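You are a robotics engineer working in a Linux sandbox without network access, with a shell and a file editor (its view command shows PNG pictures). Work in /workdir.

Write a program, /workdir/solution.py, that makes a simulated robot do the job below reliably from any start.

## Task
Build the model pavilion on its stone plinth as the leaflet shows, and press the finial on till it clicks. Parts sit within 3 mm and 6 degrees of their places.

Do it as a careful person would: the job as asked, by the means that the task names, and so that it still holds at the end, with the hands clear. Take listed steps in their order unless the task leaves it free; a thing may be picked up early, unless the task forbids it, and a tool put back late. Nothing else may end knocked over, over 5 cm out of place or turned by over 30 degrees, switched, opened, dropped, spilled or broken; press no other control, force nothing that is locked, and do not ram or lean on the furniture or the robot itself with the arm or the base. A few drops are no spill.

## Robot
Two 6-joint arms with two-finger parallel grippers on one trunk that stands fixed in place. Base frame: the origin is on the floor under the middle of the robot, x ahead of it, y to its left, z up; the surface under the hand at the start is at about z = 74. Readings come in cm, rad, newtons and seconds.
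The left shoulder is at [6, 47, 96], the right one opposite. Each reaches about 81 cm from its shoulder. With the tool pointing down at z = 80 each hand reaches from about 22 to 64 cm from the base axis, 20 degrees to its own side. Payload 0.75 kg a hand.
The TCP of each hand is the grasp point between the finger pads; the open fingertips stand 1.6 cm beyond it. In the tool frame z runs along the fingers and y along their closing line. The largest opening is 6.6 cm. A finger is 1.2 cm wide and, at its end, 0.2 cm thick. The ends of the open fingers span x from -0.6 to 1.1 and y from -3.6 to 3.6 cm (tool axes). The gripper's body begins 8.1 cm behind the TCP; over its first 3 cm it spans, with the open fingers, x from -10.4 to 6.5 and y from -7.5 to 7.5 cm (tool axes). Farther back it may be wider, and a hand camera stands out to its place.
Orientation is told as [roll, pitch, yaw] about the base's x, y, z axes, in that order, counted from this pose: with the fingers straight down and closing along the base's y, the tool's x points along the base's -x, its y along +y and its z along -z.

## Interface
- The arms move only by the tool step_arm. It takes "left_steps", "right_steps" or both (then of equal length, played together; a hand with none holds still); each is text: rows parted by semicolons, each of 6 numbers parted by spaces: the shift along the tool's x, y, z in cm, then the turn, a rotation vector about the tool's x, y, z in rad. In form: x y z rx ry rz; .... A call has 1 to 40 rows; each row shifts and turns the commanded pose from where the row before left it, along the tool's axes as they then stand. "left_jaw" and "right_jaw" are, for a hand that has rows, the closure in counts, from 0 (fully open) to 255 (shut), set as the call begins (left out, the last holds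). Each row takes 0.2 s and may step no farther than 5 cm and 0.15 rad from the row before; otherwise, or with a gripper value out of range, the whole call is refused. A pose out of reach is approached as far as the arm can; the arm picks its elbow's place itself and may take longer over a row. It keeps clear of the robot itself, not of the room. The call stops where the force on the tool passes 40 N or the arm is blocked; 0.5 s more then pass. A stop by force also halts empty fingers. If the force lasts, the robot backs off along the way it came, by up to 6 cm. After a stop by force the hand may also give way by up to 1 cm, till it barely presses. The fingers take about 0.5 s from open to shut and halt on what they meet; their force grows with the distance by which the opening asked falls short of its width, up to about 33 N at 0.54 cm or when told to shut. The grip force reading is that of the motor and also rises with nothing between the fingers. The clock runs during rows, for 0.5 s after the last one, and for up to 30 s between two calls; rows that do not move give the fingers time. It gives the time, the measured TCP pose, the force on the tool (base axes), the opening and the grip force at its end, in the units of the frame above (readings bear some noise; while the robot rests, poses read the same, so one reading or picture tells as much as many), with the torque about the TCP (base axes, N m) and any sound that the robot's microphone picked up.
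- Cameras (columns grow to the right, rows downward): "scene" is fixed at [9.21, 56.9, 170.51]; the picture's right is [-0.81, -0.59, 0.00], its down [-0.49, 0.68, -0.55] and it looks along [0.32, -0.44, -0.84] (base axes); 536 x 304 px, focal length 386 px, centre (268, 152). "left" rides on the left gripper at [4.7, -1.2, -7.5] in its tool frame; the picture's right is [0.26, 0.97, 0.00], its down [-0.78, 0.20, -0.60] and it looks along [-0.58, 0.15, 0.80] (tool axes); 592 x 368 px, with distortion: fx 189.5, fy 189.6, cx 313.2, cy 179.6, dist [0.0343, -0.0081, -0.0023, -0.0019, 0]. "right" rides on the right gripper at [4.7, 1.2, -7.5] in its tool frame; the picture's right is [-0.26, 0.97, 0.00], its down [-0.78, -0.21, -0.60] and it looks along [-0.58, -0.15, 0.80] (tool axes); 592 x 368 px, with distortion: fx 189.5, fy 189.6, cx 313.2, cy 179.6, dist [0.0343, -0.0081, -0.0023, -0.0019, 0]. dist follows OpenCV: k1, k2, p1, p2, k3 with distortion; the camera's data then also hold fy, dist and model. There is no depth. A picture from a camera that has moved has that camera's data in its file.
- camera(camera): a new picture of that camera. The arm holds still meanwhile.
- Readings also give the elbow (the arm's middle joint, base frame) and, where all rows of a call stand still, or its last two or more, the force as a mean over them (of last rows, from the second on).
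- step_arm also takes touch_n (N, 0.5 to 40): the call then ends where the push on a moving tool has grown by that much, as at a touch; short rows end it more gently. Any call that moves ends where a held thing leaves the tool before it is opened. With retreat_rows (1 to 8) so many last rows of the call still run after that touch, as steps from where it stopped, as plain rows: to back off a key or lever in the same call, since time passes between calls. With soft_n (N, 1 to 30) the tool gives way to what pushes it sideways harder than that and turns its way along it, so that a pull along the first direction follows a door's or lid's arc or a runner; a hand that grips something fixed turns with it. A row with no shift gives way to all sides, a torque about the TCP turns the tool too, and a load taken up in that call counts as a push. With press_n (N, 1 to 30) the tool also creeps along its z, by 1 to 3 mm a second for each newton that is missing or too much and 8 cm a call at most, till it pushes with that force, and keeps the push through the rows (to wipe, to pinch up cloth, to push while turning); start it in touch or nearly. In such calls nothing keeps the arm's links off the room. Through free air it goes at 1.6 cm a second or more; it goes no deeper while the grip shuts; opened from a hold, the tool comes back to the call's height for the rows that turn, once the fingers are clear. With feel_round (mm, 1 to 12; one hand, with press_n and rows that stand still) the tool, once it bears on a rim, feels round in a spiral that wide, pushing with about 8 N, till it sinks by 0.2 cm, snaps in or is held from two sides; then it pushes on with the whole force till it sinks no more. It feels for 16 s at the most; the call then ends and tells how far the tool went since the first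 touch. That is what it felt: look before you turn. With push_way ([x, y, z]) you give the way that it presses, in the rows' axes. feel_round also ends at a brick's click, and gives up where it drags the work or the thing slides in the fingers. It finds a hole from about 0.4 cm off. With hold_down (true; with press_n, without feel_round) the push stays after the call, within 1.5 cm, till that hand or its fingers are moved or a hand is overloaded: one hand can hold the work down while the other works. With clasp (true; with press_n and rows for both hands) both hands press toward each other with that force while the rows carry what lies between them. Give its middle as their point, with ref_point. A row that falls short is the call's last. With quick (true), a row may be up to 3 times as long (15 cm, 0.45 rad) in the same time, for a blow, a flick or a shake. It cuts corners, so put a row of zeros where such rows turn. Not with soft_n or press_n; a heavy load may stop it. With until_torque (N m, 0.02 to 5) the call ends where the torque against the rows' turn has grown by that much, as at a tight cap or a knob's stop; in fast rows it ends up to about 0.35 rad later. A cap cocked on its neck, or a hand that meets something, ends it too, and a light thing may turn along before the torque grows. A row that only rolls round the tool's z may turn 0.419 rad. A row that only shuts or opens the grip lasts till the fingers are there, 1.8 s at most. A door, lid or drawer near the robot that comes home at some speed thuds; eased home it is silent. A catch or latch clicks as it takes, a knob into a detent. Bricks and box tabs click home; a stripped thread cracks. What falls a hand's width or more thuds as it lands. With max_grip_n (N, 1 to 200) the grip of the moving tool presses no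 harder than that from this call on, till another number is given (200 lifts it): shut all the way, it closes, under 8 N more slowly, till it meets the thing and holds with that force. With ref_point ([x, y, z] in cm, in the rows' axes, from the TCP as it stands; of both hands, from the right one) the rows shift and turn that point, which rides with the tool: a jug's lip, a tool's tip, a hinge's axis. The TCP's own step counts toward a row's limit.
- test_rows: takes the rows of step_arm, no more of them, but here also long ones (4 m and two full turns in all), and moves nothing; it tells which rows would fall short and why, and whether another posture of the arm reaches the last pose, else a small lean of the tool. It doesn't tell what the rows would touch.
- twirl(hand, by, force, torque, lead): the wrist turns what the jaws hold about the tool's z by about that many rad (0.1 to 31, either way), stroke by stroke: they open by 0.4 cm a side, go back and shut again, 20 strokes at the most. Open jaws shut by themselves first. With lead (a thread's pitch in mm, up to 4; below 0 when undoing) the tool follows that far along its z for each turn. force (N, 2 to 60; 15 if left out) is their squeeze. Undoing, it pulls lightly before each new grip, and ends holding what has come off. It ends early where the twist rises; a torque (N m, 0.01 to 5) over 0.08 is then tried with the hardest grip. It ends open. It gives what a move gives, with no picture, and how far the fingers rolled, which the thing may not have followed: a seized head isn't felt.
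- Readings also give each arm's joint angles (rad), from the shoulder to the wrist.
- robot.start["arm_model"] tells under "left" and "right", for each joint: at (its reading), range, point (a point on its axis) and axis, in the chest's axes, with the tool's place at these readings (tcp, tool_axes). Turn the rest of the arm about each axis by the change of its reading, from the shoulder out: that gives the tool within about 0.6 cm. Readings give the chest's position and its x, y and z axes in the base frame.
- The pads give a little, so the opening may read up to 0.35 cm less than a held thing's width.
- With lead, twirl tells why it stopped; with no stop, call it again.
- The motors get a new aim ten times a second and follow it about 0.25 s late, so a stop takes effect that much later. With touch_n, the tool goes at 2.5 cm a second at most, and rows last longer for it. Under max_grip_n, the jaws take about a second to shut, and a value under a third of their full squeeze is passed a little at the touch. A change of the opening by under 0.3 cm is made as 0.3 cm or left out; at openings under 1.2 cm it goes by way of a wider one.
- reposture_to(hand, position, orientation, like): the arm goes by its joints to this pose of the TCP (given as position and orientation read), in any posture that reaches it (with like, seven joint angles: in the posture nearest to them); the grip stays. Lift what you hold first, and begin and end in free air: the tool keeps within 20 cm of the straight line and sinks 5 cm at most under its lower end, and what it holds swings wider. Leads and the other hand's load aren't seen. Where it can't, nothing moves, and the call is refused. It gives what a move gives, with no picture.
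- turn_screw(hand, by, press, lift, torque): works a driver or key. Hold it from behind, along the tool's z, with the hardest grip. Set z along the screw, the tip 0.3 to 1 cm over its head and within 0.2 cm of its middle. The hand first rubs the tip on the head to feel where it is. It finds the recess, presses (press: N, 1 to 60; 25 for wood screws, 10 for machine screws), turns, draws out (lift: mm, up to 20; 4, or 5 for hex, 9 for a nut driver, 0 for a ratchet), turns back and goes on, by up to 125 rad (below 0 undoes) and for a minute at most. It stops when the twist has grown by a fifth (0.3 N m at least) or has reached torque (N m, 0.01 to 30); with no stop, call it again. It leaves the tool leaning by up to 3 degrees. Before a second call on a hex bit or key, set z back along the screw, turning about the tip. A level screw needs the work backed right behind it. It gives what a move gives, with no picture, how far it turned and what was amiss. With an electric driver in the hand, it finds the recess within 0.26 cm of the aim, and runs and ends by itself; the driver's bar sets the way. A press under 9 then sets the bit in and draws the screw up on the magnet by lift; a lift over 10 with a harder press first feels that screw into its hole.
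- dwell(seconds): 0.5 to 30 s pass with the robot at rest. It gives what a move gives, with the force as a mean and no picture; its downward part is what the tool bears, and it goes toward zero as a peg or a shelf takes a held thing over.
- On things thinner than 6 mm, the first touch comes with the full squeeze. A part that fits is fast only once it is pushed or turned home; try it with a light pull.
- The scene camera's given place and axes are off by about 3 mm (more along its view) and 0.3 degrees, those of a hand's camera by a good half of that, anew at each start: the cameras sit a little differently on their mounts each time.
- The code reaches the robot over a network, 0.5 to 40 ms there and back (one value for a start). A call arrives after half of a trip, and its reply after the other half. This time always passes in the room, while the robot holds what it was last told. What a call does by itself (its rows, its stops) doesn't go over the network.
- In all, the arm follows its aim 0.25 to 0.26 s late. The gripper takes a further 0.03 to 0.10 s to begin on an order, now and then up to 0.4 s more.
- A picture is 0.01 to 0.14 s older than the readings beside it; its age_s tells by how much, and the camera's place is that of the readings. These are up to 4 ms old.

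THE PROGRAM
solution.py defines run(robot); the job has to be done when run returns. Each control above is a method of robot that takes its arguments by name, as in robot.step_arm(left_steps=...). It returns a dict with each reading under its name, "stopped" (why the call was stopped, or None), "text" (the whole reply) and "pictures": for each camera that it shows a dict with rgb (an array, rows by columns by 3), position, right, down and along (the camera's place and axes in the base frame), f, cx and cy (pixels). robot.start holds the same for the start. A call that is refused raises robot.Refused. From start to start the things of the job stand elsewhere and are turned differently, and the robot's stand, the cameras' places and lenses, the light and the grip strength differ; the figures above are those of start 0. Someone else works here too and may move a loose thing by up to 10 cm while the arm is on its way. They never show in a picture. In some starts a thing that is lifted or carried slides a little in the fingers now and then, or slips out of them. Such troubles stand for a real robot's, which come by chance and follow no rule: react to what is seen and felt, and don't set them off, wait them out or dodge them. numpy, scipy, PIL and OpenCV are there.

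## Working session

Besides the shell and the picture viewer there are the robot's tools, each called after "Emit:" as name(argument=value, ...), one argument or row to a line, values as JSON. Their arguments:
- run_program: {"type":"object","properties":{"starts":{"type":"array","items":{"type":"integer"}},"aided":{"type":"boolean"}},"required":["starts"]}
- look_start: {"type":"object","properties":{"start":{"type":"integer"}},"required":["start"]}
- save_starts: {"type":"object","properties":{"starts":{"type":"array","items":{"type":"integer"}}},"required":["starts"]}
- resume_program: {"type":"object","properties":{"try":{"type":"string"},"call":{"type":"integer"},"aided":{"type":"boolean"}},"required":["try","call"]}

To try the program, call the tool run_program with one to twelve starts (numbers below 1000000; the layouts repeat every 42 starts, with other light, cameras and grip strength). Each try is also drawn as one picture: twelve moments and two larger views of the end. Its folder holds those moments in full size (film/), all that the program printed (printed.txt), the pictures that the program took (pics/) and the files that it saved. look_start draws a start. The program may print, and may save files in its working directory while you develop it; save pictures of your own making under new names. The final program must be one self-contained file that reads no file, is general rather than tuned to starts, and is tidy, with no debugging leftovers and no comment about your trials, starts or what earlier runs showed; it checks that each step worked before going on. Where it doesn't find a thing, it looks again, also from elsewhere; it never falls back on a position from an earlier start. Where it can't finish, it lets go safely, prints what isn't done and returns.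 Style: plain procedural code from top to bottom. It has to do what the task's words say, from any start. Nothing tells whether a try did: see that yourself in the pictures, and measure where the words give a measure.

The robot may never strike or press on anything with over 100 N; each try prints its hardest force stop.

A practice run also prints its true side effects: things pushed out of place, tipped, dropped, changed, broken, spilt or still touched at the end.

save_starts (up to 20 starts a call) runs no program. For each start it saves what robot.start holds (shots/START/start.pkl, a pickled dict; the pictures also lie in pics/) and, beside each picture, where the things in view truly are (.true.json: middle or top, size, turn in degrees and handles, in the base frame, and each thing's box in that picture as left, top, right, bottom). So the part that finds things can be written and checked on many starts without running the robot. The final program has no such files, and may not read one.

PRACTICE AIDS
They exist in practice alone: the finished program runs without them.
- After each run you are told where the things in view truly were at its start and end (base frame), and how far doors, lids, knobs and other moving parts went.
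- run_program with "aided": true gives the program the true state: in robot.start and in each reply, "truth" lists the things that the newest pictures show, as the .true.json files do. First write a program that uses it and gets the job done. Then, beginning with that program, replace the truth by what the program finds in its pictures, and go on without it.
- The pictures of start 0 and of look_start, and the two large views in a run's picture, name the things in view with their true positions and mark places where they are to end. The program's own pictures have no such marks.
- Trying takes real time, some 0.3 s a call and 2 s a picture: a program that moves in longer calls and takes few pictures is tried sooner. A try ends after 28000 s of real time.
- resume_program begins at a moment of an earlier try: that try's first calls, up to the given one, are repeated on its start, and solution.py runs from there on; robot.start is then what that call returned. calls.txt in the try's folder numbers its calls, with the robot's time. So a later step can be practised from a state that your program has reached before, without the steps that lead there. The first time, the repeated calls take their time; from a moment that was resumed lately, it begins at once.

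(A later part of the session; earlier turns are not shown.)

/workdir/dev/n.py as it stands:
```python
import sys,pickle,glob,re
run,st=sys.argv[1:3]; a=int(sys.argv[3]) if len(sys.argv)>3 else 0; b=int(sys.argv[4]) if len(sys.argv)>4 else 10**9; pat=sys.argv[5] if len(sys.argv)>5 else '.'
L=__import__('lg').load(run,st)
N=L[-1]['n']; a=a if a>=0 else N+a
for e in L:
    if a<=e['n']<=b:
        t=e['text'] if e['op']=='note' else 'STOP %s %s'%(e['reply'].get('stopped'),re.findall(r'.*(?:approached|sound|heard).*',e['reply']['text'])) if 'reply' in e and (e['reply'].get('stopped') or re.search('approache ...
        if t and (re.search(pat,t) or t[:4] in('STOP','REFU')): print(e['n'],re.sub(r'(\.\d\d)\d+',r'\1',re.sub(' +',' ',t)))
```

Emit:
run_program(
  starts=[85,86,93,94,97,100,102,103,104,105,110,115],
  aided=true,
)

```text
start 85: the program ran to its end; ended at 1877 s after 1212 calls; force stops 0; side effects: none; picture: runs/041_start85/film.png
truly, at the start (base frame, cm): 
truly, at the end (base frame, cm): stone plinth middle [44.7, -2.6, 75.2], turned -79.0 degrees; pavilion column middle [50.2, 4.0, 80.7], turned 25.0 degrees; pavilion column middle [52.3, -6.8, 80.7], turned 12.0 degrees; pavilion column middle [41.5, -8.8, 80.7], turned -4.0 degrees; pavilion column middle [39.4, 1.9, 80.7], turned -154.0 degrees; pavilion railing middle [46.8, -7.8, 77.7], turned 11.0 degrees; pavilion railing middle [44.7, 3.0, 77.7], turned 11.0 degrees; pavilion railing middle [51.2, -1.3, 77.7], turned 101.0 degrees; model table middle [45.8, -2.5, 77.5], turned -85.0 degrees; large pavilion roof middle [45.9, -2.4, 88.5], turned -170.0 degrees; pavilion lantern middle [45.9, -2.3, 92.1], turned -80.0 degrees; small pavilion roof middle [46.0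, -2.3, 96.1], turned 100.0 degrees; roof finial middle [46.0, -2.3, 99.7], turned 178.0 degrees
The pavilion is built.
calls 1212 pictures 262 cpu 148 real 2201

start 86: the program ran to its end; ended at 2026 s after 1272 calls; force stops 1, the hardest at 40 N; side effects: none; picture: runs/041_start86/film.png
truly, at the start (base frame, cm): 
truly, at the end (base frame, cm): stone plinth middle [46.1, -1.1, 75.2], turned -89.0 degrees; pavilion column middle [52.8, -6.4, 80.7], turned -15.0 degrees; pavilion column middle [41.5, 4.3, 80.7], turned -120.0 degrees; pavilion railing middle [47.3, -6.6, 78.1], turned -178.0 degrees; pavilion railing middle [52.7, -0.9, 77.7], turned -89.0 degrees; pavilion railing middle [47.0, 4.4, 77.7], turned 1.0 degrees; model table middle [47.2, -1.1, 77.5], turned 157.0 degrees; pavilion beam middle [41.6, -1.2, 85.9], turned -89.0 degrees; large pavilion roof middle [47.3, -1.0, 88.5], turned -89.0 degrees; pavilion lantern middle [47.3, -1.0, 92.1], turned -179.0 degrees; small pavilion roof middle [47.3, -1.0, 96.1], turned 91.0 degrees; roof finial middle [47.3, -1.0, 99.7], turned -74.0 degrees; parts holder middle [35.2, 24.8, 74.9], turned -84.0 degrees
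The pavilion is built.
calls 1272 pictures 251 cpu 146 real 2327

start 93: the program ran to its end; ended at 2287 s after 1396 calls; force stops 0; side effects: none; picture: runs/041_start93/film.png
truly, at the start (base frame, cm): 
truly, at the end (base frame, cm): stone plinth middle [48.7, 0.9, 75.2], turned -91.0 degrees; pavilion column middle [44.4, 6.5, 80.7], turned -151.0 degrees; pavilion column middle [44.2, -4.5, 80.7], turned -137.0 degrees; pavilion column middle [55.4, 6.3, 80.7], turned 164.0 degrees; pavilion column middle [55.2, -4.7, 80.7], turned -168.0 degrees; pavilion railing middle [55.3, 0.7, 77.7], turned 89.0 degrees; pavilion railing middle [49.9, 6.4, 77.7], turned -1.0 degrees; pavilion railing middle [49.7, -4.6, 77.7], turned -1.0 degrees; model table middle [49.8, 0.9, 77.5], turned -151.0 degrees; pavilion beam middle [55.4, 0.8, 85.9], turned -91.0 degrees; pavilion beam middle [49.7, -4.6, 85.9], turned -1.0 degrees; pavilion beam middle [50.0, 6.4, 85.8], turned -1.0 degrees; large pavilion roof middle [49.9, 1.0, 88.4], turned -91.0 degrees; pavilion lantern middle [49.9, 1.0, 92.1], turned 179.0 degrees; small pavilion roof middle [49.9, 0.9, 96.1], turned 179.0 degrees; roof finial middle [49.9, 0.9, 99.7], turned -161.0 degrees
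The pavilion is built.
calls 1396 pictures 293 cpu 181 real 2495

start 94: the program ran to its end; ended at 2711 s after 1494 calls; force stops 0; side effects: none; picture: runs/041_start94/film.png
truly, at the start (base frame, cm): 
truly, at the end (base frame, cm): stone plinth middle [51.7, -9.8, 75.2], turned -88.0 degrees; pavilion column middle [58.5, -15.1, 80.7], turned -133.0 degrees; pavilion column middle [47.5, -15.4, 80.7], turned 17.0 degrees; pavilion column middle [47.2, -4.4, 80.7], turned -164.0 degrees; pavilion railing middle [52.9, -15.2, 77.7], turned -178.0 degrees; pavilion railing middle [58.3, -9.5, 77.7], turned -88.0 degrees; pavilion railing middle [52.6, -4.2, 77.7], turned -178.0 degrees; model table middle [52.9, -9.7, 77.5], turned 26.0 degrees; pavilion beam middle [47.4, -9.8, 85.9], turned -89.0 degrees; large pavilion roof middle [52.9, -9.8, 88.5], turned -88.0 degrees; pavilion lantern middle [53.0, -9.8, 92.2], turned -88.0 degrees; small pavilion roof middle [53.0, -9.8, 96.1], turned 2.0 degrees; roof finial middle [53.0, -9.8, 99.7], turned 155.0 degrees
The pavilion is built.
calls 1494 pictures 332 cpu 195 real 2923

start 97: the program ran to its end; ended at 2008 s after 1354 calls; force stops 0; side effects: none; picture: runs/041_start97/film.png
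truly, at the start (base frame, cm): stone plinth middle [53.7, 1.4, 75.2], turned -80.0 degrees; pavilion column middle [49.0, 34.4, 80.2], turned -118.0 degrees; pavilion column middle [46.4, 29.4, 80.2], turned -118.0 degrees; pavilion column middle [44.0, 37.0, 80.2], turned -118.0 degrees; pavilion column middle [41.5, 32.0, 80.2], turned -118.0 degrees; pavilion railing middle [41.5, 26.1, 77.1], turned -28.0 degrees; pavilion railing middle [39.5, 22.1, 77.1], turned -28.0 degrees; pavilion railing middle [37.4, 18.1, 77.1], turned -28.0 degrees; model table middle [38.1, -10.1, 75.9], turned -76.0 degrees; pavilion beam middle [27.6, 10.4, 74.7], turned -91.0 degrees; pavilion beam middle [42.5, 47.5, 74.7], turned 35.0 degrees; pavilion beam middle [58.1, 30.9, 74.7], turned -85.0 degrees; pavilion beam middle [65.2, 31.0, 74.7], turned -116.0 degrees; large pavilion roof middle [55.7, -24.1, 76.6], turned 106.0 degrees; pavilion lantern middle [39.1, 8.0, 75.9], turned 98.0 degrees; small pavilion roof middle [36.7, -29.2, 76.7], turned 16.0 degrees
truly, at the end (base frame, cm): stone plinth middle [50.4, 1.0, 75.2], turned -80.0 degrees; pavilion column middle [45.1, 5.7, 80.7], turned -140.0 degrees; pavilion column middle [47.0, -5.2, 80.7], turned 160.0 degrees; pavilion column middle [57.9, -3.3, 80.7], turned 160.0 degrees; pavilion railing middle [56.9, 2.1, 77.7], turned 100.0 degrees; pavilion railing middle [52.4, -4.3, 77.7], turned 10.0 degrees; pavilion railing middle [50.5, 6.6, 77.7], turned -170.0 degrees; model table middle [51.5, 1.2, 77.5], turned 16.0 degrees; pavilion beam middle [52.5, -4.3, 85.9], turned -170.0 degrees; large pavilion roof middle [51.6, 1.1, 88.5], turned 10.0 degrees; pavilion lantern middle [51.5, 1.0, 92.2], turned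 10.0 degrees; small pavilion roof middle [51.5, 1.0, 96.1], turned 100.0 degrees; roof finial middle [51.5, 1.0, 99.7], turned -98.0 degrees; parts holder middle [42.0, 27.0, 74.9], turned -119.0 degrees
The pavilion is built.
calls 1354 pictures 278 cpu 200 real 2496

start 100: the program ran to its end; ended at 2813 s after 1622 calls; force stops 0; side effects: none; picture: runs/041_start100/film.png
truly, at the start (base frame, cm): 
truly, at the end (base frame, cm): stone plinth middle [48.7, -7.0, 75.2], turned 6.0 degrees; pavilion column middle [53.5, 0.1, 80.7], turned -4.0 degrees; pavilion column middle [54.5, -10.8, 80.7], turned -71.0 degrees; pavilion column middle [43.6, -11.9, 80.7], turned -26.0 degrees; pavilion column middle [42.6, -1.0, 80.7], turned 130.0 degrees; pavilion railing middle [43.1, -6.5, 77.7], turned 96.0 degrees; pavilion railing middle [54.0, -5.4, 77.7], turned 96.0 degrees; pavilion railing middle [47.9, -0.5, 77.7], turned -174.0 degrees; model table middle [48.6, -5.9, 77.5], turned -45.0 degrees; pavilion beam middle [48.1, -0.6, 85.9], turned -172.0 degrees; pavilion beam middle [31.4, 4.3, 74.8], turned -24.0 degrees; pavilion beam middle [34.6, 13.2, 76.5], turned -169.0 degrees; pavilion beam middle [42.3, 30.5, 74.8], turned -35.0 degrees; large pavilion roof middle [52.9, -31.5, 76.6], turned -91.0 degrees; pavilion lantern middle [37.8, -6.1, 75.9], turned -164.0 degrees; small pavilion roof middle [34.4, -41.8, 76.7], turned -65.0 degrees
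RuntimeError('slot takes too long') (2295, 'f')
calls 1622 pictures 361 cpu 272 real 3152

start 102: the program ran to its end; ended at 1992 s after 1357 calls; force stops 1, the hardest at 40 N; side effects: none; picture: runs/041_start102/film.png
truly, at the start (base frame, cm): stone plinth middle [55.9, 7.9, 75.2], turned 93.0 degrees; pavilion column middle [40.3, 43.9, 80.2], turned -90.0 degrees; pavilion column middle [40.3, 38.3, 80.2], turned -90.0 degrees; pavilion column middle [34.7, 43.8, 80.2], turned -90.0 degrees; pavilion column middle [34.7, 38.2, 80.2], turned -90.0 degrees; pavilion railing middle [37.6, 33.1, 77.1], turned 0.0 degrees; pavilion railing middle [37.6, 28.6, 77.1], turned 0.0 degrees; pavilion railing middle [37.7, 24.1, 77.1], turned 0.0 degrees; model table middle [49.7, 31.3, 75.9], turned 179.0 degrees; pavilion beam middle [51.0, 46.9, 74.7], turned 93.0 degrees; pavilion beam middle [67.0, 39.4, 74.7], turned 92.0 degrees; pavilion beam middle [56.9, 33.7, 74.7], turned -81.0 degrees; pavilion beam middle [63.0, 34.7, 74.7], turned -94.0 degrees; large pavilion roof middle [54.9, -15.2, 76.6], turned 170.0 degrees; pavilion lantern middle [38.2, 1.3, 75.9], turned 97.0 degrees; small pavilion roof middle [40.2, -36.5, 76.7], turned 122.0 degrees
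truly, at the end (base frame, cm): stone plinth middle [51.7, 8.2, 75.2], turned 94.0 degrees; pavilion column middle [56.5, 3.0, 80.7], turned -9.0 degrees; pavilion column middle [44.8, 13.3, 80.7], turned 23.0 degrees; pavilion column middle [45.5, 2.3, 80.7], turned 106.0 degrees; pavilion railing middle [45.2, 7.8, 77.7], turned 94.0 degrees; pavilion railing middle [50.2, 13.7, 77.7], turned 4.0 degrees; pavilion railing middle [51.0, 2.7, 77.7], turned 4.0 degrees; model table middle [50.7, 8.1, 77.5], turned -131.0 degrees; pavilion beam middle [56.2, 8.5, 85.9], turned 94.0 degrees; pavilion beam middle [45.2, 7.8, 85.9], turned 94.0 degrees; large pavilion roof middle [50.7, 8.0, 88.5], turned -87.0 degrees; pavilion lantern middle [50.7, 8.0, 92.1], turned 93.0 degrees; small pavilion roof middle [50.7, 7.9, 96.1], turned -87.0 degrees; roof finial middle [50.7, 7.9, 99.7], turned -111.0 degrees; parts holder middle [37.8, 33.9, 74.9], turned -90.0 degrees
The pavilion is built.
calls 1357 pictures 273 cpu 169 real 2662

start 103: the program ran to its end; ended at 1945 s after 1349 calls; force stops 0; side effects: none; picture: runs/041_start103/film.png
truly, at the start (base frame, cm): stone plinth middle [58.0, -13.2, 75.2], turned -5.0 degrees; pavilion column middle [40.8, 17.3, 80.2], turned -92.0 degrees; pavilion column middle [40.6, 11.7, 80.2], turned -92.0 degrees; pavilion column middle [35.2, 17.6, 80.2], turned -92.0 degrees; pavilion column middle [35.0, 12.0, 80.2], turned -92.0 degrees; pavilion railing middle [37.6, 6.7, 77.1], turned -2.0 degrees; pavilion railing middle [37.4, 2.2, 77.1], turned -2.0 degrees; pavilion railing middle [37.2, -2.3, 77.1], turned -2.0 degrees; model table middle [67.5, 19.7, 75.9], turned -20.0 degrees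; pavilion beam middle [39.7, 26.8, 74.7], turned -19.0 degrees; pavilion beam middle [50.8, 13.9, 74.7], turned -103.0 degrees; pavilion beam middle [56.6, 6.6, 74.7], turned -98.0 degrees; pavilion beam middle [62.6, 15.9, 74.7], turned -89.0 degrees; large pavilion roof middle [56.6, -44.2, 76.6], turned -100.0 degrees; pavilion lantern middle [31.8, -16.6, 75.9], turned -133.0 degrees; small pavilion roof middle [36.5, -41.7, 76.7], turned 36.0 degrees
truly, at the end (base frame, cm): stone plinth middle [54.9, -14.8, 75.2], turned -4.0 degrees; pavilion column middle [49.1, -18.8, 80.7], turned -49.0 degrees; pavilion column middle [60.0, -19.6, 80.7], turned -50.0 degrees; pavilion column middle [49.9, -7.8, 80.7], turned -93.0 degrees; pavilion column middle [60.9, -8.6, 80.7], turned -110.0 degrees; pavilion railing middle [49.5, -13.4, 77.7], turned 86.0 degrees; pavilion railing middle [55.4, -8.2, 77.7], turned -4.0 degrees; pavilion railing middle [60.5, -14.2, 77.7], turned 85.0 degrees; model table middle [55.0, -13.8, 77.5], turned -174.0 degrees; pavilion beam middle [49.6, -13.3, 85.9], turned -94.0 degrees; large pavilion roof middle [55.0, -13.7, 88.4], turned 176.0 degrees; pavilion lantern middle [55.1, -13.7, 92.1], turned -94.0 degrees; small pavilion roof middle [55.1, -13.7, 96.1], turned -4.0 degrees; roof finial middle [55.1, -13.7, 99.7], turned -112.0 degrees
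The pavilion is built.
calls 1349 pictures 272 cpu 158 real 2364

start 104: the program ran to its end; ended at 1956 s after 1236 calls; force stops 0; side effects: none; picture: runs/041_start104/film.png
truly, at the start (base frame, cm): 
truly, at the end (base frame, cm): stone plinth middle [48.2, -6.6, 75.2], turned 87.0 degrees; pavilion column middle [52.3, -12.3, 80.7], turned -1.0 degrees; pavilion column middle [41.3, -11.7, 80.7], turned -137.0 degrees; pavilion column middle [41.9, -0.6, 80.7], turned 130.0 degrees; pavilion railing middle [46.8, -12.0, 77.7], turned 177.0 degrees; pavilion railing middle [41.6, -6.1, 77.7], turned -94.0 degrees; model table middle [47.1, -6.5, 77.5], turned -139.0 degrees; large pavilion roof middle [47.2, -6.6, 88.5], turned -3.0 degrees; pavilion lantern middle [47.2, -6.5, 92.2], turned 87.0 degrees; small pavilion roof middle [47.2, -6.5, 96.1], turned 177.0 degrees; roof finial middle [47.2, -6.5, 99.7], turned -172.0 degrees
The pavilion is built.
calls 1236 pictures 269 cpu 147 real 2261

start 105: the program ran to its end; ended at 2333 s after 1442 calls; force stops 1, the hardest at 40 N; side effects: none; picture: runs/041_start105/film.png
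truly, at the start (base frame, cm): 
truly, at the end (base frame, cm): stone plinth middle [47.5, -10.6, 75.2], turned -155.0 degrees; pavilion column middle [50.6, -4.3, 80.7], turned -35.0 degrees; pavilion column middle [45.4, -19.0, 80.7], turned -34.0 degrees; pavilion column middle [40.7, -9.0, 80.7], turned 160.0 degrees; pavilion column middle [55.3, -14.3, 80.7], turned -64.0 degrees; pavilion railing middle [53.0, -9.3, 77.7], turned -65.0 degrees; pavilion railing middle [43.1, -14.0, 77.7], turned 115.0 degrees; pavilion railing middle [50.3, -16.6, 77.7], turned 25.0 degrees; large pavilion roof middle [48.2, -11.7, 88.5], turned 25.0 degrees; pavilion lantern middle [48.2, -11.7, 92.1], turned 115.0 degrees; small pavilion roof middle [48.2, -11.7, 96.1], turned 25.0 degrees; roof finial middle [48.2, -11.7, 99.7], turned -79.0 degrees
The pavilion is built.
calls 1442 pictures 307 cpu 165 real 2835

start 110: the program ran to its end; ended at 2265 s after 1388 calls; force stops 0; side effects: none; picture: runs/041_start110/film.png
truly, at the start (base frame, cm): stone plinth middle [55.8, -3.3, 75.2], turned -6.0 degrees; pavilion column middle [43.4, 30.3, 80.2], turned -104.0 degrees; pavilion column middle [42.1, 24.9, 80.2], turned -104.0 degrees; pavilion column middle [38.0, 31.6, 80.2], turned -104.0 degrees; pavilion column middle [36.7, 26.2, 80.2], turned -104.0 degrees; pavilion railing middle [38.2, 20.5, 77.1], turned -14.0 degrees; pavilion railing middle [37.1, 16.1, 77.1], turned -14.0 degrees; pavilion railing middle [36.0, 11.8, 77.1], turned -14.0 degrees; model table middle [41.2, -1.9, 75.9], turned -14.0 degrees; pavilion beam middle [50.8, 31.5, 74.7], turned -93.0 degrees; pavilion beam middle [72.2, 21.3, 74.7],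 turned -83.0 degrees; pavilion beam middle [57.4, 23.6, 74.7], turned -84.0 degrees; pavilion beam middle [67.8, 20.3, 74.7], turned -89.0 degrees; large pavilion roof middle [61.6, -37.6, 76.6], turned 7.0 degrees; pavilion lantern middle [36.4, -22.1, 75.9], turned 52.0 degrees; small pavilion roof middle [40.7, -39.4, 76.7], turned 75.0 degrees
truly, at the end (base frame, cm): stone plinth middle [51.7, -2.6, 75.2], turned -2.0 degrees; pavilion column middle [46.0, -6.8, 80.7], turned -153.0 degrees; pavilion column middle [57.0, -7.1, 80.7], turned 133.0 degrees; pavilion column middle [46.4, 4.2, 80.7], turned 118.0 degrees; pavilion railing middle [46.2, -1.2, 77.7], turned -92.0 degrees; pavilion railing middle [57.2, -1.6, 77.7], turned 88.0 degrees; model table middle [51.7, -1.5, 77.5], turned 12.0 degrees; pavilion beam middle [46.2, -1.3, 85.9], turned 88.0 degrees; large pavilion roof middle [51.8, -1.5, 88.5], turned -2.0 degrees; pavilion lantern middle [51.9, -1.6, 92.1], turned -2.0 degrees; small pavilion roof middle [51.9, -1.6, 96.1], turned -2.0 degrees; roof finial middle [51.9, -1.6, 99.7], turned -112.0 degrees
The pavilion is built.
calls 1388 pictures 289 cpu 177 real 2591

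start 115: the program ran to its end; ended at 1966 s after 1277 calls; force stops 0; side effects: none; picture: runs/041_start115/film.png
truly, at the start (base frame, cm): 
truly, at the end (base frame, cm): stone plinth middle [52.6, 0.6, 75.2], turned 122.0 degrees; pavilion column middle [53.3, 7.6, 80.7], turned -2.0 degrees; pavilion column middle [59.2, -1.7, 80.7], turned -15.0 degrees; pavilion column middle [49.9, -7.6, 80.7], turned -12.0 degrees; pavilion column middle [44.1, 1.7, 80.7], turned 107.0 degrees; pavilion railing middle [48.8, 4.7, 77.7], turned 32.0 degrees; pavilion railing middle [54.6, -4.7, 77.7], turned 32.0 degrees; pavilion railing middle [47.0, -3.0, 77.7], turned 122.0 degrees; model table middle [51.6, -0.1, 77.5], turned 144.0 degrees; large pavilion roof middle [51.6, 0.0, 88.4], turned 122.0 degrees; pavilion lantern middle [51.6, 0.0, 92.1], turned 32.0 degrees; small pavilion roof middle [51.5, 0.1, 96.1], turned -58.0 degrees; roof finial middle [51.5, 0.1, 99.7], turned 179.0 degrees; parts holder middle [35.4, 30.2, 74.9], turned -91.0 degrees
The pavilion is built.
calls 1277 pictures 265 cpu 154 real 2364
```

```bash
cd /workdir/dev; python3 s.py 041 | cut -c1-520; python3 n.py 041 86 0 9999 'inspect railing|reopen|STOP' | cut -c1-150 | head -24
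```

```text
85| ta67:pv. ra103:pwss. ra157:pwss. ra202:phwss.pwss. co316:pv. co377:pv. co439:pv. co489:pv. be566:pv. be608:phv. be674:pwv.n be748:Lkphwv.n la895:pv. la964:pv. sm1042:pv. fi1125:pv<snap>_. 
86| ta129:v_!uv_upv. ra165:pws. ra219:pwss. ra274:phw. co332:pv. co388:pv. co446:pv. co508:pv^v. be608:LPkpv. be686:phv. be746:pwv.n be825:Lkphwv.n la983:pv. la1046:pv. sm1122:pv. fi1194:pv<snap>_. 
93| ta133:v_uv_uLPkLPKkpv. ra338:pw^wss. ra412:pwss. ra454:pwss. co504:pv. co555:pv^v. co627:pv. co684:pv. be773:pv. be821:pv. be868:p!kphwvv.n be1017:pwv.n la1114:pv. la1175:pv. sm1245:pv. fi1312:pv<snap>_. 
94| ta67:pv. ra105:phws. ra164:phwss. ra232:phwss. co297:phv^v. co384:phv. co449:pv. co494:phv. be589:pv. be628:LkLkLPkLkphv. be871:LPkLPkphwvv.n be1040:phwv.n la1162:p!kpv. la1266:pv. sm1330:pv^v. fi1414:pv<snap>_. 
97| ta130:v_uv_upv. ra168:phwss. ra234:pws. ra279:pw^w^w^wss. co412:pv^v. co495:pv^v. co576:pv. co622:pv. be706:pv^v. be760:pv. be807:phw^wv.n be915:pdpwvv.n la1036:pv. la1107:pv. sm1175:pv. fi1240:pv^^^^^v<snap>_. 
100| ta136:v_uv_upv. ra175:phwss. ra239:pws. ra283:pwss. co335:pv. co385:phv. co451:pv. co500:pv. be576:pv. be615:phv. be672:phwv.n be765:pwvv.n LkRLkRLkRLkRpv^v^v^v^v^v^v^v^vI.I.v^.LnkLPkpH<thud>HHHHdLAkpv^^v.
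102| ta129:v_uv_upv^v. ra187:pwss. ra242:pwss. ra295:pwss. co344:pv^v. co423:pv. co471:pv^v^v. co582:pv. be649:pv. be688:Lkpv. be763:pw^wv.n be874:pwv.n la978:pv. la1058:pv. sm1133:pv. fi1199:pv^v!_.pv<snap>_. 
103| ta96:uv_uupdpv. ra168:pwss. ra221:pwss. ra280:pwss. co327:pv^v. co425:pv. co474:pv. co521:pv^v. be637:phv. be691:phv. be749:phw^wvv.n be872:phwvv.n la1006:pv. la1077:pv. sm1148:pv. fi1217:pdpv^^^v<snap>_. 
104| ta66:pv. ra106:pwss. ra159:pwss. ra205:phwss. co267:pv. co319:pv. co365:phv. co444:pv. be516:phv. be574:pv. be617:pwvv.n be696:Lkphw^wv.n la889:pv. la952:!kpv. sm1069:pv. fi1147:pv<snap>_. 
105| ta128:v_uv_!upv. ra179:pwswsI.dLAkpwsws. ra480:pwss. ra531:phwss. co593:pv. co647:pv. co694:pv. co744:pv. be814:phv. be873:phv. be928:pwvv.n be1014:phwv.n la1131:LPkpv. la1220:pv. sm1294:pv. fi1367:pv<snap>_. 
110| ta147:v_uv_upv. ra185:pwss. ra233:phw^ws. ra321:pwss. co376:pv. co426:pv. co478:phv. co536:pv^v. be626:pv. be665:LkLkLPkphv. be812:phwv.n be914:Lkphwvv.nnn la1107:pv. la1175:pv. sm1241:pv. fi1308:pv<snap>_. 
115| ta128:v_uv_upv. ra167:phwss. ra232:phwss. ra297:pwss.n co353:pv. co407:pv^v. co483:pv. co530:pv. be617:pv. be668:pv. be710:phwvv.n be810:Lkphwvv.n la972:pv. la1036:pv. sm1103:pv^v. fi1204:pv<snap>_. 
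95 STOP stopped in row 2 (left hand): the force on the tool passed its limit at 40 N (the readings are from after the stop); the commanded pose is now
608  inspect railing 0.54 [-1.02 0.45 0.70]
608  inspect railing 0.78 [ 0.46 -0.43 -0.17]
608  inspect railing 0.7 [ 0.09 -0.22 -0.17]
983  inspect railing 0.43 [-0.52 -0.30 1.09]
983  inspect railing 0.71 [ 0.06 0.29 -0.39]
983  inspect railing 0.83 [-0.28 0.21 -0.13]
1046  inspect railing 0.58 [-0.43 -0.46 1.69]
1046  inspect railing 0.64 [-0.01 0.17 -0.40]
1046  inspect railing 0.61 [-0.16 -0.00 -0.19]
1122  inspect railing 0.62 [-0.4 -0.94 2.18]
1122  inspect railing 0.72 [-0.13 0.34 -0.40]
1122  inspect railing 0.82 [-0.47 0.03 -0.26 ]
1194  inspect railing 0.62 [-0.04 -0.52 2.48]
1194  inspect railing 0.93 [-0.01 0.37 -0.42]
1194  inspect railing 0.84 [-0.39 0.06 -0.19]
1240 STOP None ['heard: snap']
1270  inspect railing 0.63 [ 0.01 -0.81 2.45]
1270  inspect railing 1. [-0.03 0.42 -0.41]
1270  inspect railing 0.75 [-0.13 0.01 -0.17]
```

```bash
cd /workdir; ls; wc -l src/*; ls dev
```

```text
dev
pics
runs
shots
solution.py
src
src_026
src_027
start0
   154 src/10_head.py
    96 src/20_solids.py
   156 src/30_parts.py
   238 src/40_vision.py
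   316 src/50_motion.py
   363 src/60_search.py
   168 src/70_grasps.py
   205 src/75_handling.py
   393 src/80_steps.py
    65 src/85_job.py
   109 src/90_run.py
  2263 total
R.npy
X14.pkl
a.txt
att.py
ax.py
ax2.py
ax3.py
ax4.py
ax5.py
ax6.py
b1.pkl
b1.py
b2.py
b3.py
b4.py
b5.py
b6.py
b7.pkl
b7.py
b8.py
b9.py
base0.py
build.sh
cal0.py
cal1.py
cal2.py
cal7.pkl
cl.py
col.py
dj.py
dry.py
e.py
e1.py
e2.py
e3.py
e4.py
e5.py
e6.py
e7.py
e8.py
ed.py
exp_common.py
feas.py
fing.py
ft.py
i.sh
insp.py
lab.py
lay11.pkl
lay14.pkl
lay22.pkl
lay3.pkl
lay31.pkl
lay35.pkl
lay38.pkl
layouts.pkl
lg.py
low.py
lw.py
m1.py
m2.py
meas0.py
mk.py
mont.py
moved.py
mv.py
n.py
off.py
ov.py
pg.py
pk.py
pl.py
plinths.pkl
plot.py
pr.py
reg.py
res.py
routes.py
rp.py
rt.py
s.py
sg.py
sh.py
shares.py
show.py
showf.py
sim.py
sk.py
stats1.py
sv0.pkl
sv100.pkl
sv11.pkl
sv12.pkl
sv14.pkl
sv15.pkl
sv16.pkl
sv2.pkl
sv22.pkl
sv3.pkl
sv31.pkl
sv35.pkl
sv38.pkl
sv4.pkl
sv6.pkl
sv8.pkl
sv9.pkl
sva.py
t.py
t2.py
tail.py
top.py
tr.py
turn.py
turn2.py
ub.py
wd.py
wt.py
wv.py
x1.py
x2.py
x3.py
x4.py
z.py
```

```bash
cd /workdir; cat src/85_job* src/90_run*
```

```text
# ---------------------------------------------------------------- the job

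ROUNDS = 32


def move_on(world, arm, slot, plan):
    """Takes a held part one stage nearer its slot: into it, to the other hand, or to a stop on the table.

    Each of these costs the more the more often it has been tried with this grip.
    """
    part, grasp = arm['held'], inverse(arm['grip'])
    kind, things = part['kind'], [ROOM] + without(world['things'], part)
    stops = (plan['stops'][:, None] @ symmetries(kind)).reshape(-1, 4, 4)
    options = (place_costs(arm, kind, goal_of(world, slot), grasp[None], things, GRACE)[:, 0],
               meeting_costs(kind, grasp) + plan['onward'][OTHER[arm['hand']]],
               hold_costs(arm, kind, stops, grasp, things, GRACE) + np.repeat(plan['stop costs'], PINCHES[kind][1]))
    placing, passing, stopping = (costs + tried * world['random'].uniform(0.5, 0.9, costs.shape)
                                  for costs, tried in zip(options, arm['tried']))
    least = [costs.min(initial=np.inf) for costs in (placing, passing, stopping)]
    choice = np.argmin(least)
    arm['tried'][choice] += 1
    note('  move_on', np.array(least))
    if np.isinf(least[choice]) or arm['tried'].sum() > 5:
        set_aside(world, arm)
    elif choice == 0:
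        seat(world, arm, dict(slot, place=slot['place'] @ symmetries(kind)[placing.argmin()]))
    elif choice == 1:
        hand_over(world, arm, passing)
    else:
        put_down(world, arm, stops[stopping.argmin()])


def loose_parts(world, kind):
    """The parts of a kind that are still to be placed; any that lie on the pavilion have to go first."""
    parts = [thing for thing in world['things'] if thing['kind'] == kind and thing.get('site') != 'plinth']
    return [part for part in parts if np.abs((inverse(world['plinth']['pose']) @ part['pose'])[:2, 3]).max() < 8.2] or parts


def fill(world, slot):
    """Gets a part into a slot, going on from whatever has become of it; tells whether one sits there."""
    kind, place, plan, baffled = slot['kind'], slot['place'], None, 0
    for count in range(ROUNDS):
        for thing in world['lost']:
            if thing['kind'] in (kind, 'plinth') and not any(seek(world, thing) for _ in range(3)):
                return False
        holders, parts = [arm for arm in world['arms'].values() if arm['held']], loose_parts(world, kind)
        for part in parts:
            if not holders and ('clicked' in part if kind == 'finial' else height_over(world, slot, part) <= HOME):
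                part.update(site='plinth', place=place, seen=place, pose=world['plinth']['pose'] @ place)
                return True
        with contextlib.suppress(Slipped):
            if holders:
                move_on(world, holders[0], slot, plan)
            elif not nudge(world, parts[0], slot):
                plan = plan_for(world, parts, goal_of(world, slot), 0.2 * count)
                if np.isfinite(plan['cost']):
                    pick_up(world, plan)
                elif not rake(world, plan['part']):
                    baffled += 1
                    lose(world, plan['part'])
        if baffled == 3:
            break
    return False


def open_slots(world, steps):
    """The slots of these steps that are still to be filled, in the leaflet's order and the far ones of each first."""
    base = world['plinth']['pose']
    shoulder = min(SHOULDER.values(), key=lambda point: length(point - base[:3, 3]))
    return [slot for step in steps
            for slot in sorted(step, key=lambda slot: -length((base @ slot['place'])[:3, 3] - shoulder))
            if not any(np.allclose(thing['place'], slot['place']) for thing in on_site(world, 'plinth'))]


def effort(world, pose):
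    """What the whole job would cost, were the plinth in this pose."""
    plinth, total = dict(world['plinth'], pose=pose), 0
    world = dict(world, plinth=plinth, things=[plinth] + without(world['things'], world['plinth']))
    for slot in open_slots(world, STEPS):
        goal, parts = pose @ slot['place'], loose_parts(world, slot['kind'])
        if parts:
            plan = plan_for(world, parts, goal, 0)
            total += min(plan['cost'], 20)
            world['things'] = without(world['things'], plan['part'])
        world['things'].append(dict(make_thing(slot['kind'], goal), site='plinth', place=slot['place']))
    return total


def draw_nearer(world):
    """Draws the plinth a little toward the robot, if that brings its slots within much easier reach."""
    plinth, wanted = world['plinth'], -3.5 * X
    if effort(world, plinth['pose']) < effort(world, shift(wanted) @ plinth['pose']) + 6:
        return
    for hand in HANDS * 2:
        way = unit((SHOULDER[hand] - plinth['pose'][:3, 3]) * [1, 1, 0])
        if wanted @ way > 0.8 and (among(plinth, world['things']) or seek(world, plinth)):
            wanted = wanted - pull_plinth(world, world['arms'][hand], way, wanted @ way)


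def look_over(world):
    """Measures the pavilion from all sides; gives the parts that do not show in their places.

    Beams and lantern, which show poorly, are told by the roofs that rest on them.
    """
    base, *parts = on_site(world, 'plinth')
    views, amiss = close_views(world, (middle_of(base) + middle_of(parts[-1])) / 2, 20, 28), []
    fit(views, site_groups(world, 'plinth'), world['things'], NEAR_SPANS[2:], 4 * VIEW_SLACK)
    for part in parts:
        part['seen'] = inverse(base['pose']) @ part['pose']
        good, count = tally(views, [part], world['things'])
        shown = (good + 10) / (count + 10) > 0.33 or part['kind'] in ('beam', 'lantern')
        note('  inspect', part['kind'], (good + 10) / (count + 10), 10 * (part['seen'] - part['place'])[:3, 3])
        if not shown or length((part['seen'] - part['place'])[:3, 3]) > HOME:
            amiss.append(part)
    return amiss


def reopen(world, part):
    """Frees a seated part's slot again, if a closer search shows where the part is."""
    lose(world, part)
    if seek(world, part):
        del part['site']
    else:
        world['lost'], world['things'] = without(world['lost'], part), world['things'] + [part]


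def make_world(robot):
    arms = {hand: {'hand': hand, 'errors': np.zeros(18), 'drift': np.eye(4), 'sag': np.zeros(6), 'held': None,
                   'lag': USUAL_LAG, 'doubt': (0.3 * USUAL_LAG[:, None, None]) ** 2 * np.eye(2),
                   'grip': None, 'lens': lens(robot.start['pictures'][hand])} for hand in HANDS}
    world = {'robot': robot, 'arms': arms, 'things': [], 'lost': [], 'random': np.random.default_rng(0)}
    take_readings(world, robot.start)
    for arm in arms.values():
        arm['command'] = forward(arm['joints'])
    return world


def build(world):
    """Builds as far as it can, and looks each storey over before the next goes on; gives what is not seen in place."""
    for thing in world['lost']:
        seek(world, thing)
    draw_nearer(world)
    for steps in STEPS[:3], STEPS[3:5], *([step] for step in STEPS[5:]):
        for tries_left in 2, 1, 0:
            if not all(fill(world, slot) for slot in open_slots(world, steps)):
                return open_slots(world, STEPS)
            amiss = look_over(world)
            for part in amiss:
                if tries_left and any(part['kind'] == step[0]['kind'] for step in steps):
                    reopen(world, part)
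            if not open_slots(world, steps):
                break
    return amiss


def withdraw(world):
    """Empties the hands and takes them clear of the work."""
    for arm in world['arms'].values():
        if arm['held']:
            with contextlib.suppress(Slipped):
                set_aside(world, arm)
    for arm in world['arms'].values():
        with contextlib.suppress(Slipped):
            park(world, arm)


def run(robot):
    world = make_world(robot)
    if any(survey(world, offset) for offset in (0, 0.15, -0.12)):
        left = [each['kind'] for each in build(world)]
        print('Not done. Not seen in place: ' + ', '.join(left) if left else 'The pavilion is built.')
    else:
        print('Not done: the plinth was not found, so nothing has been built.')
    withdraw(world)
```

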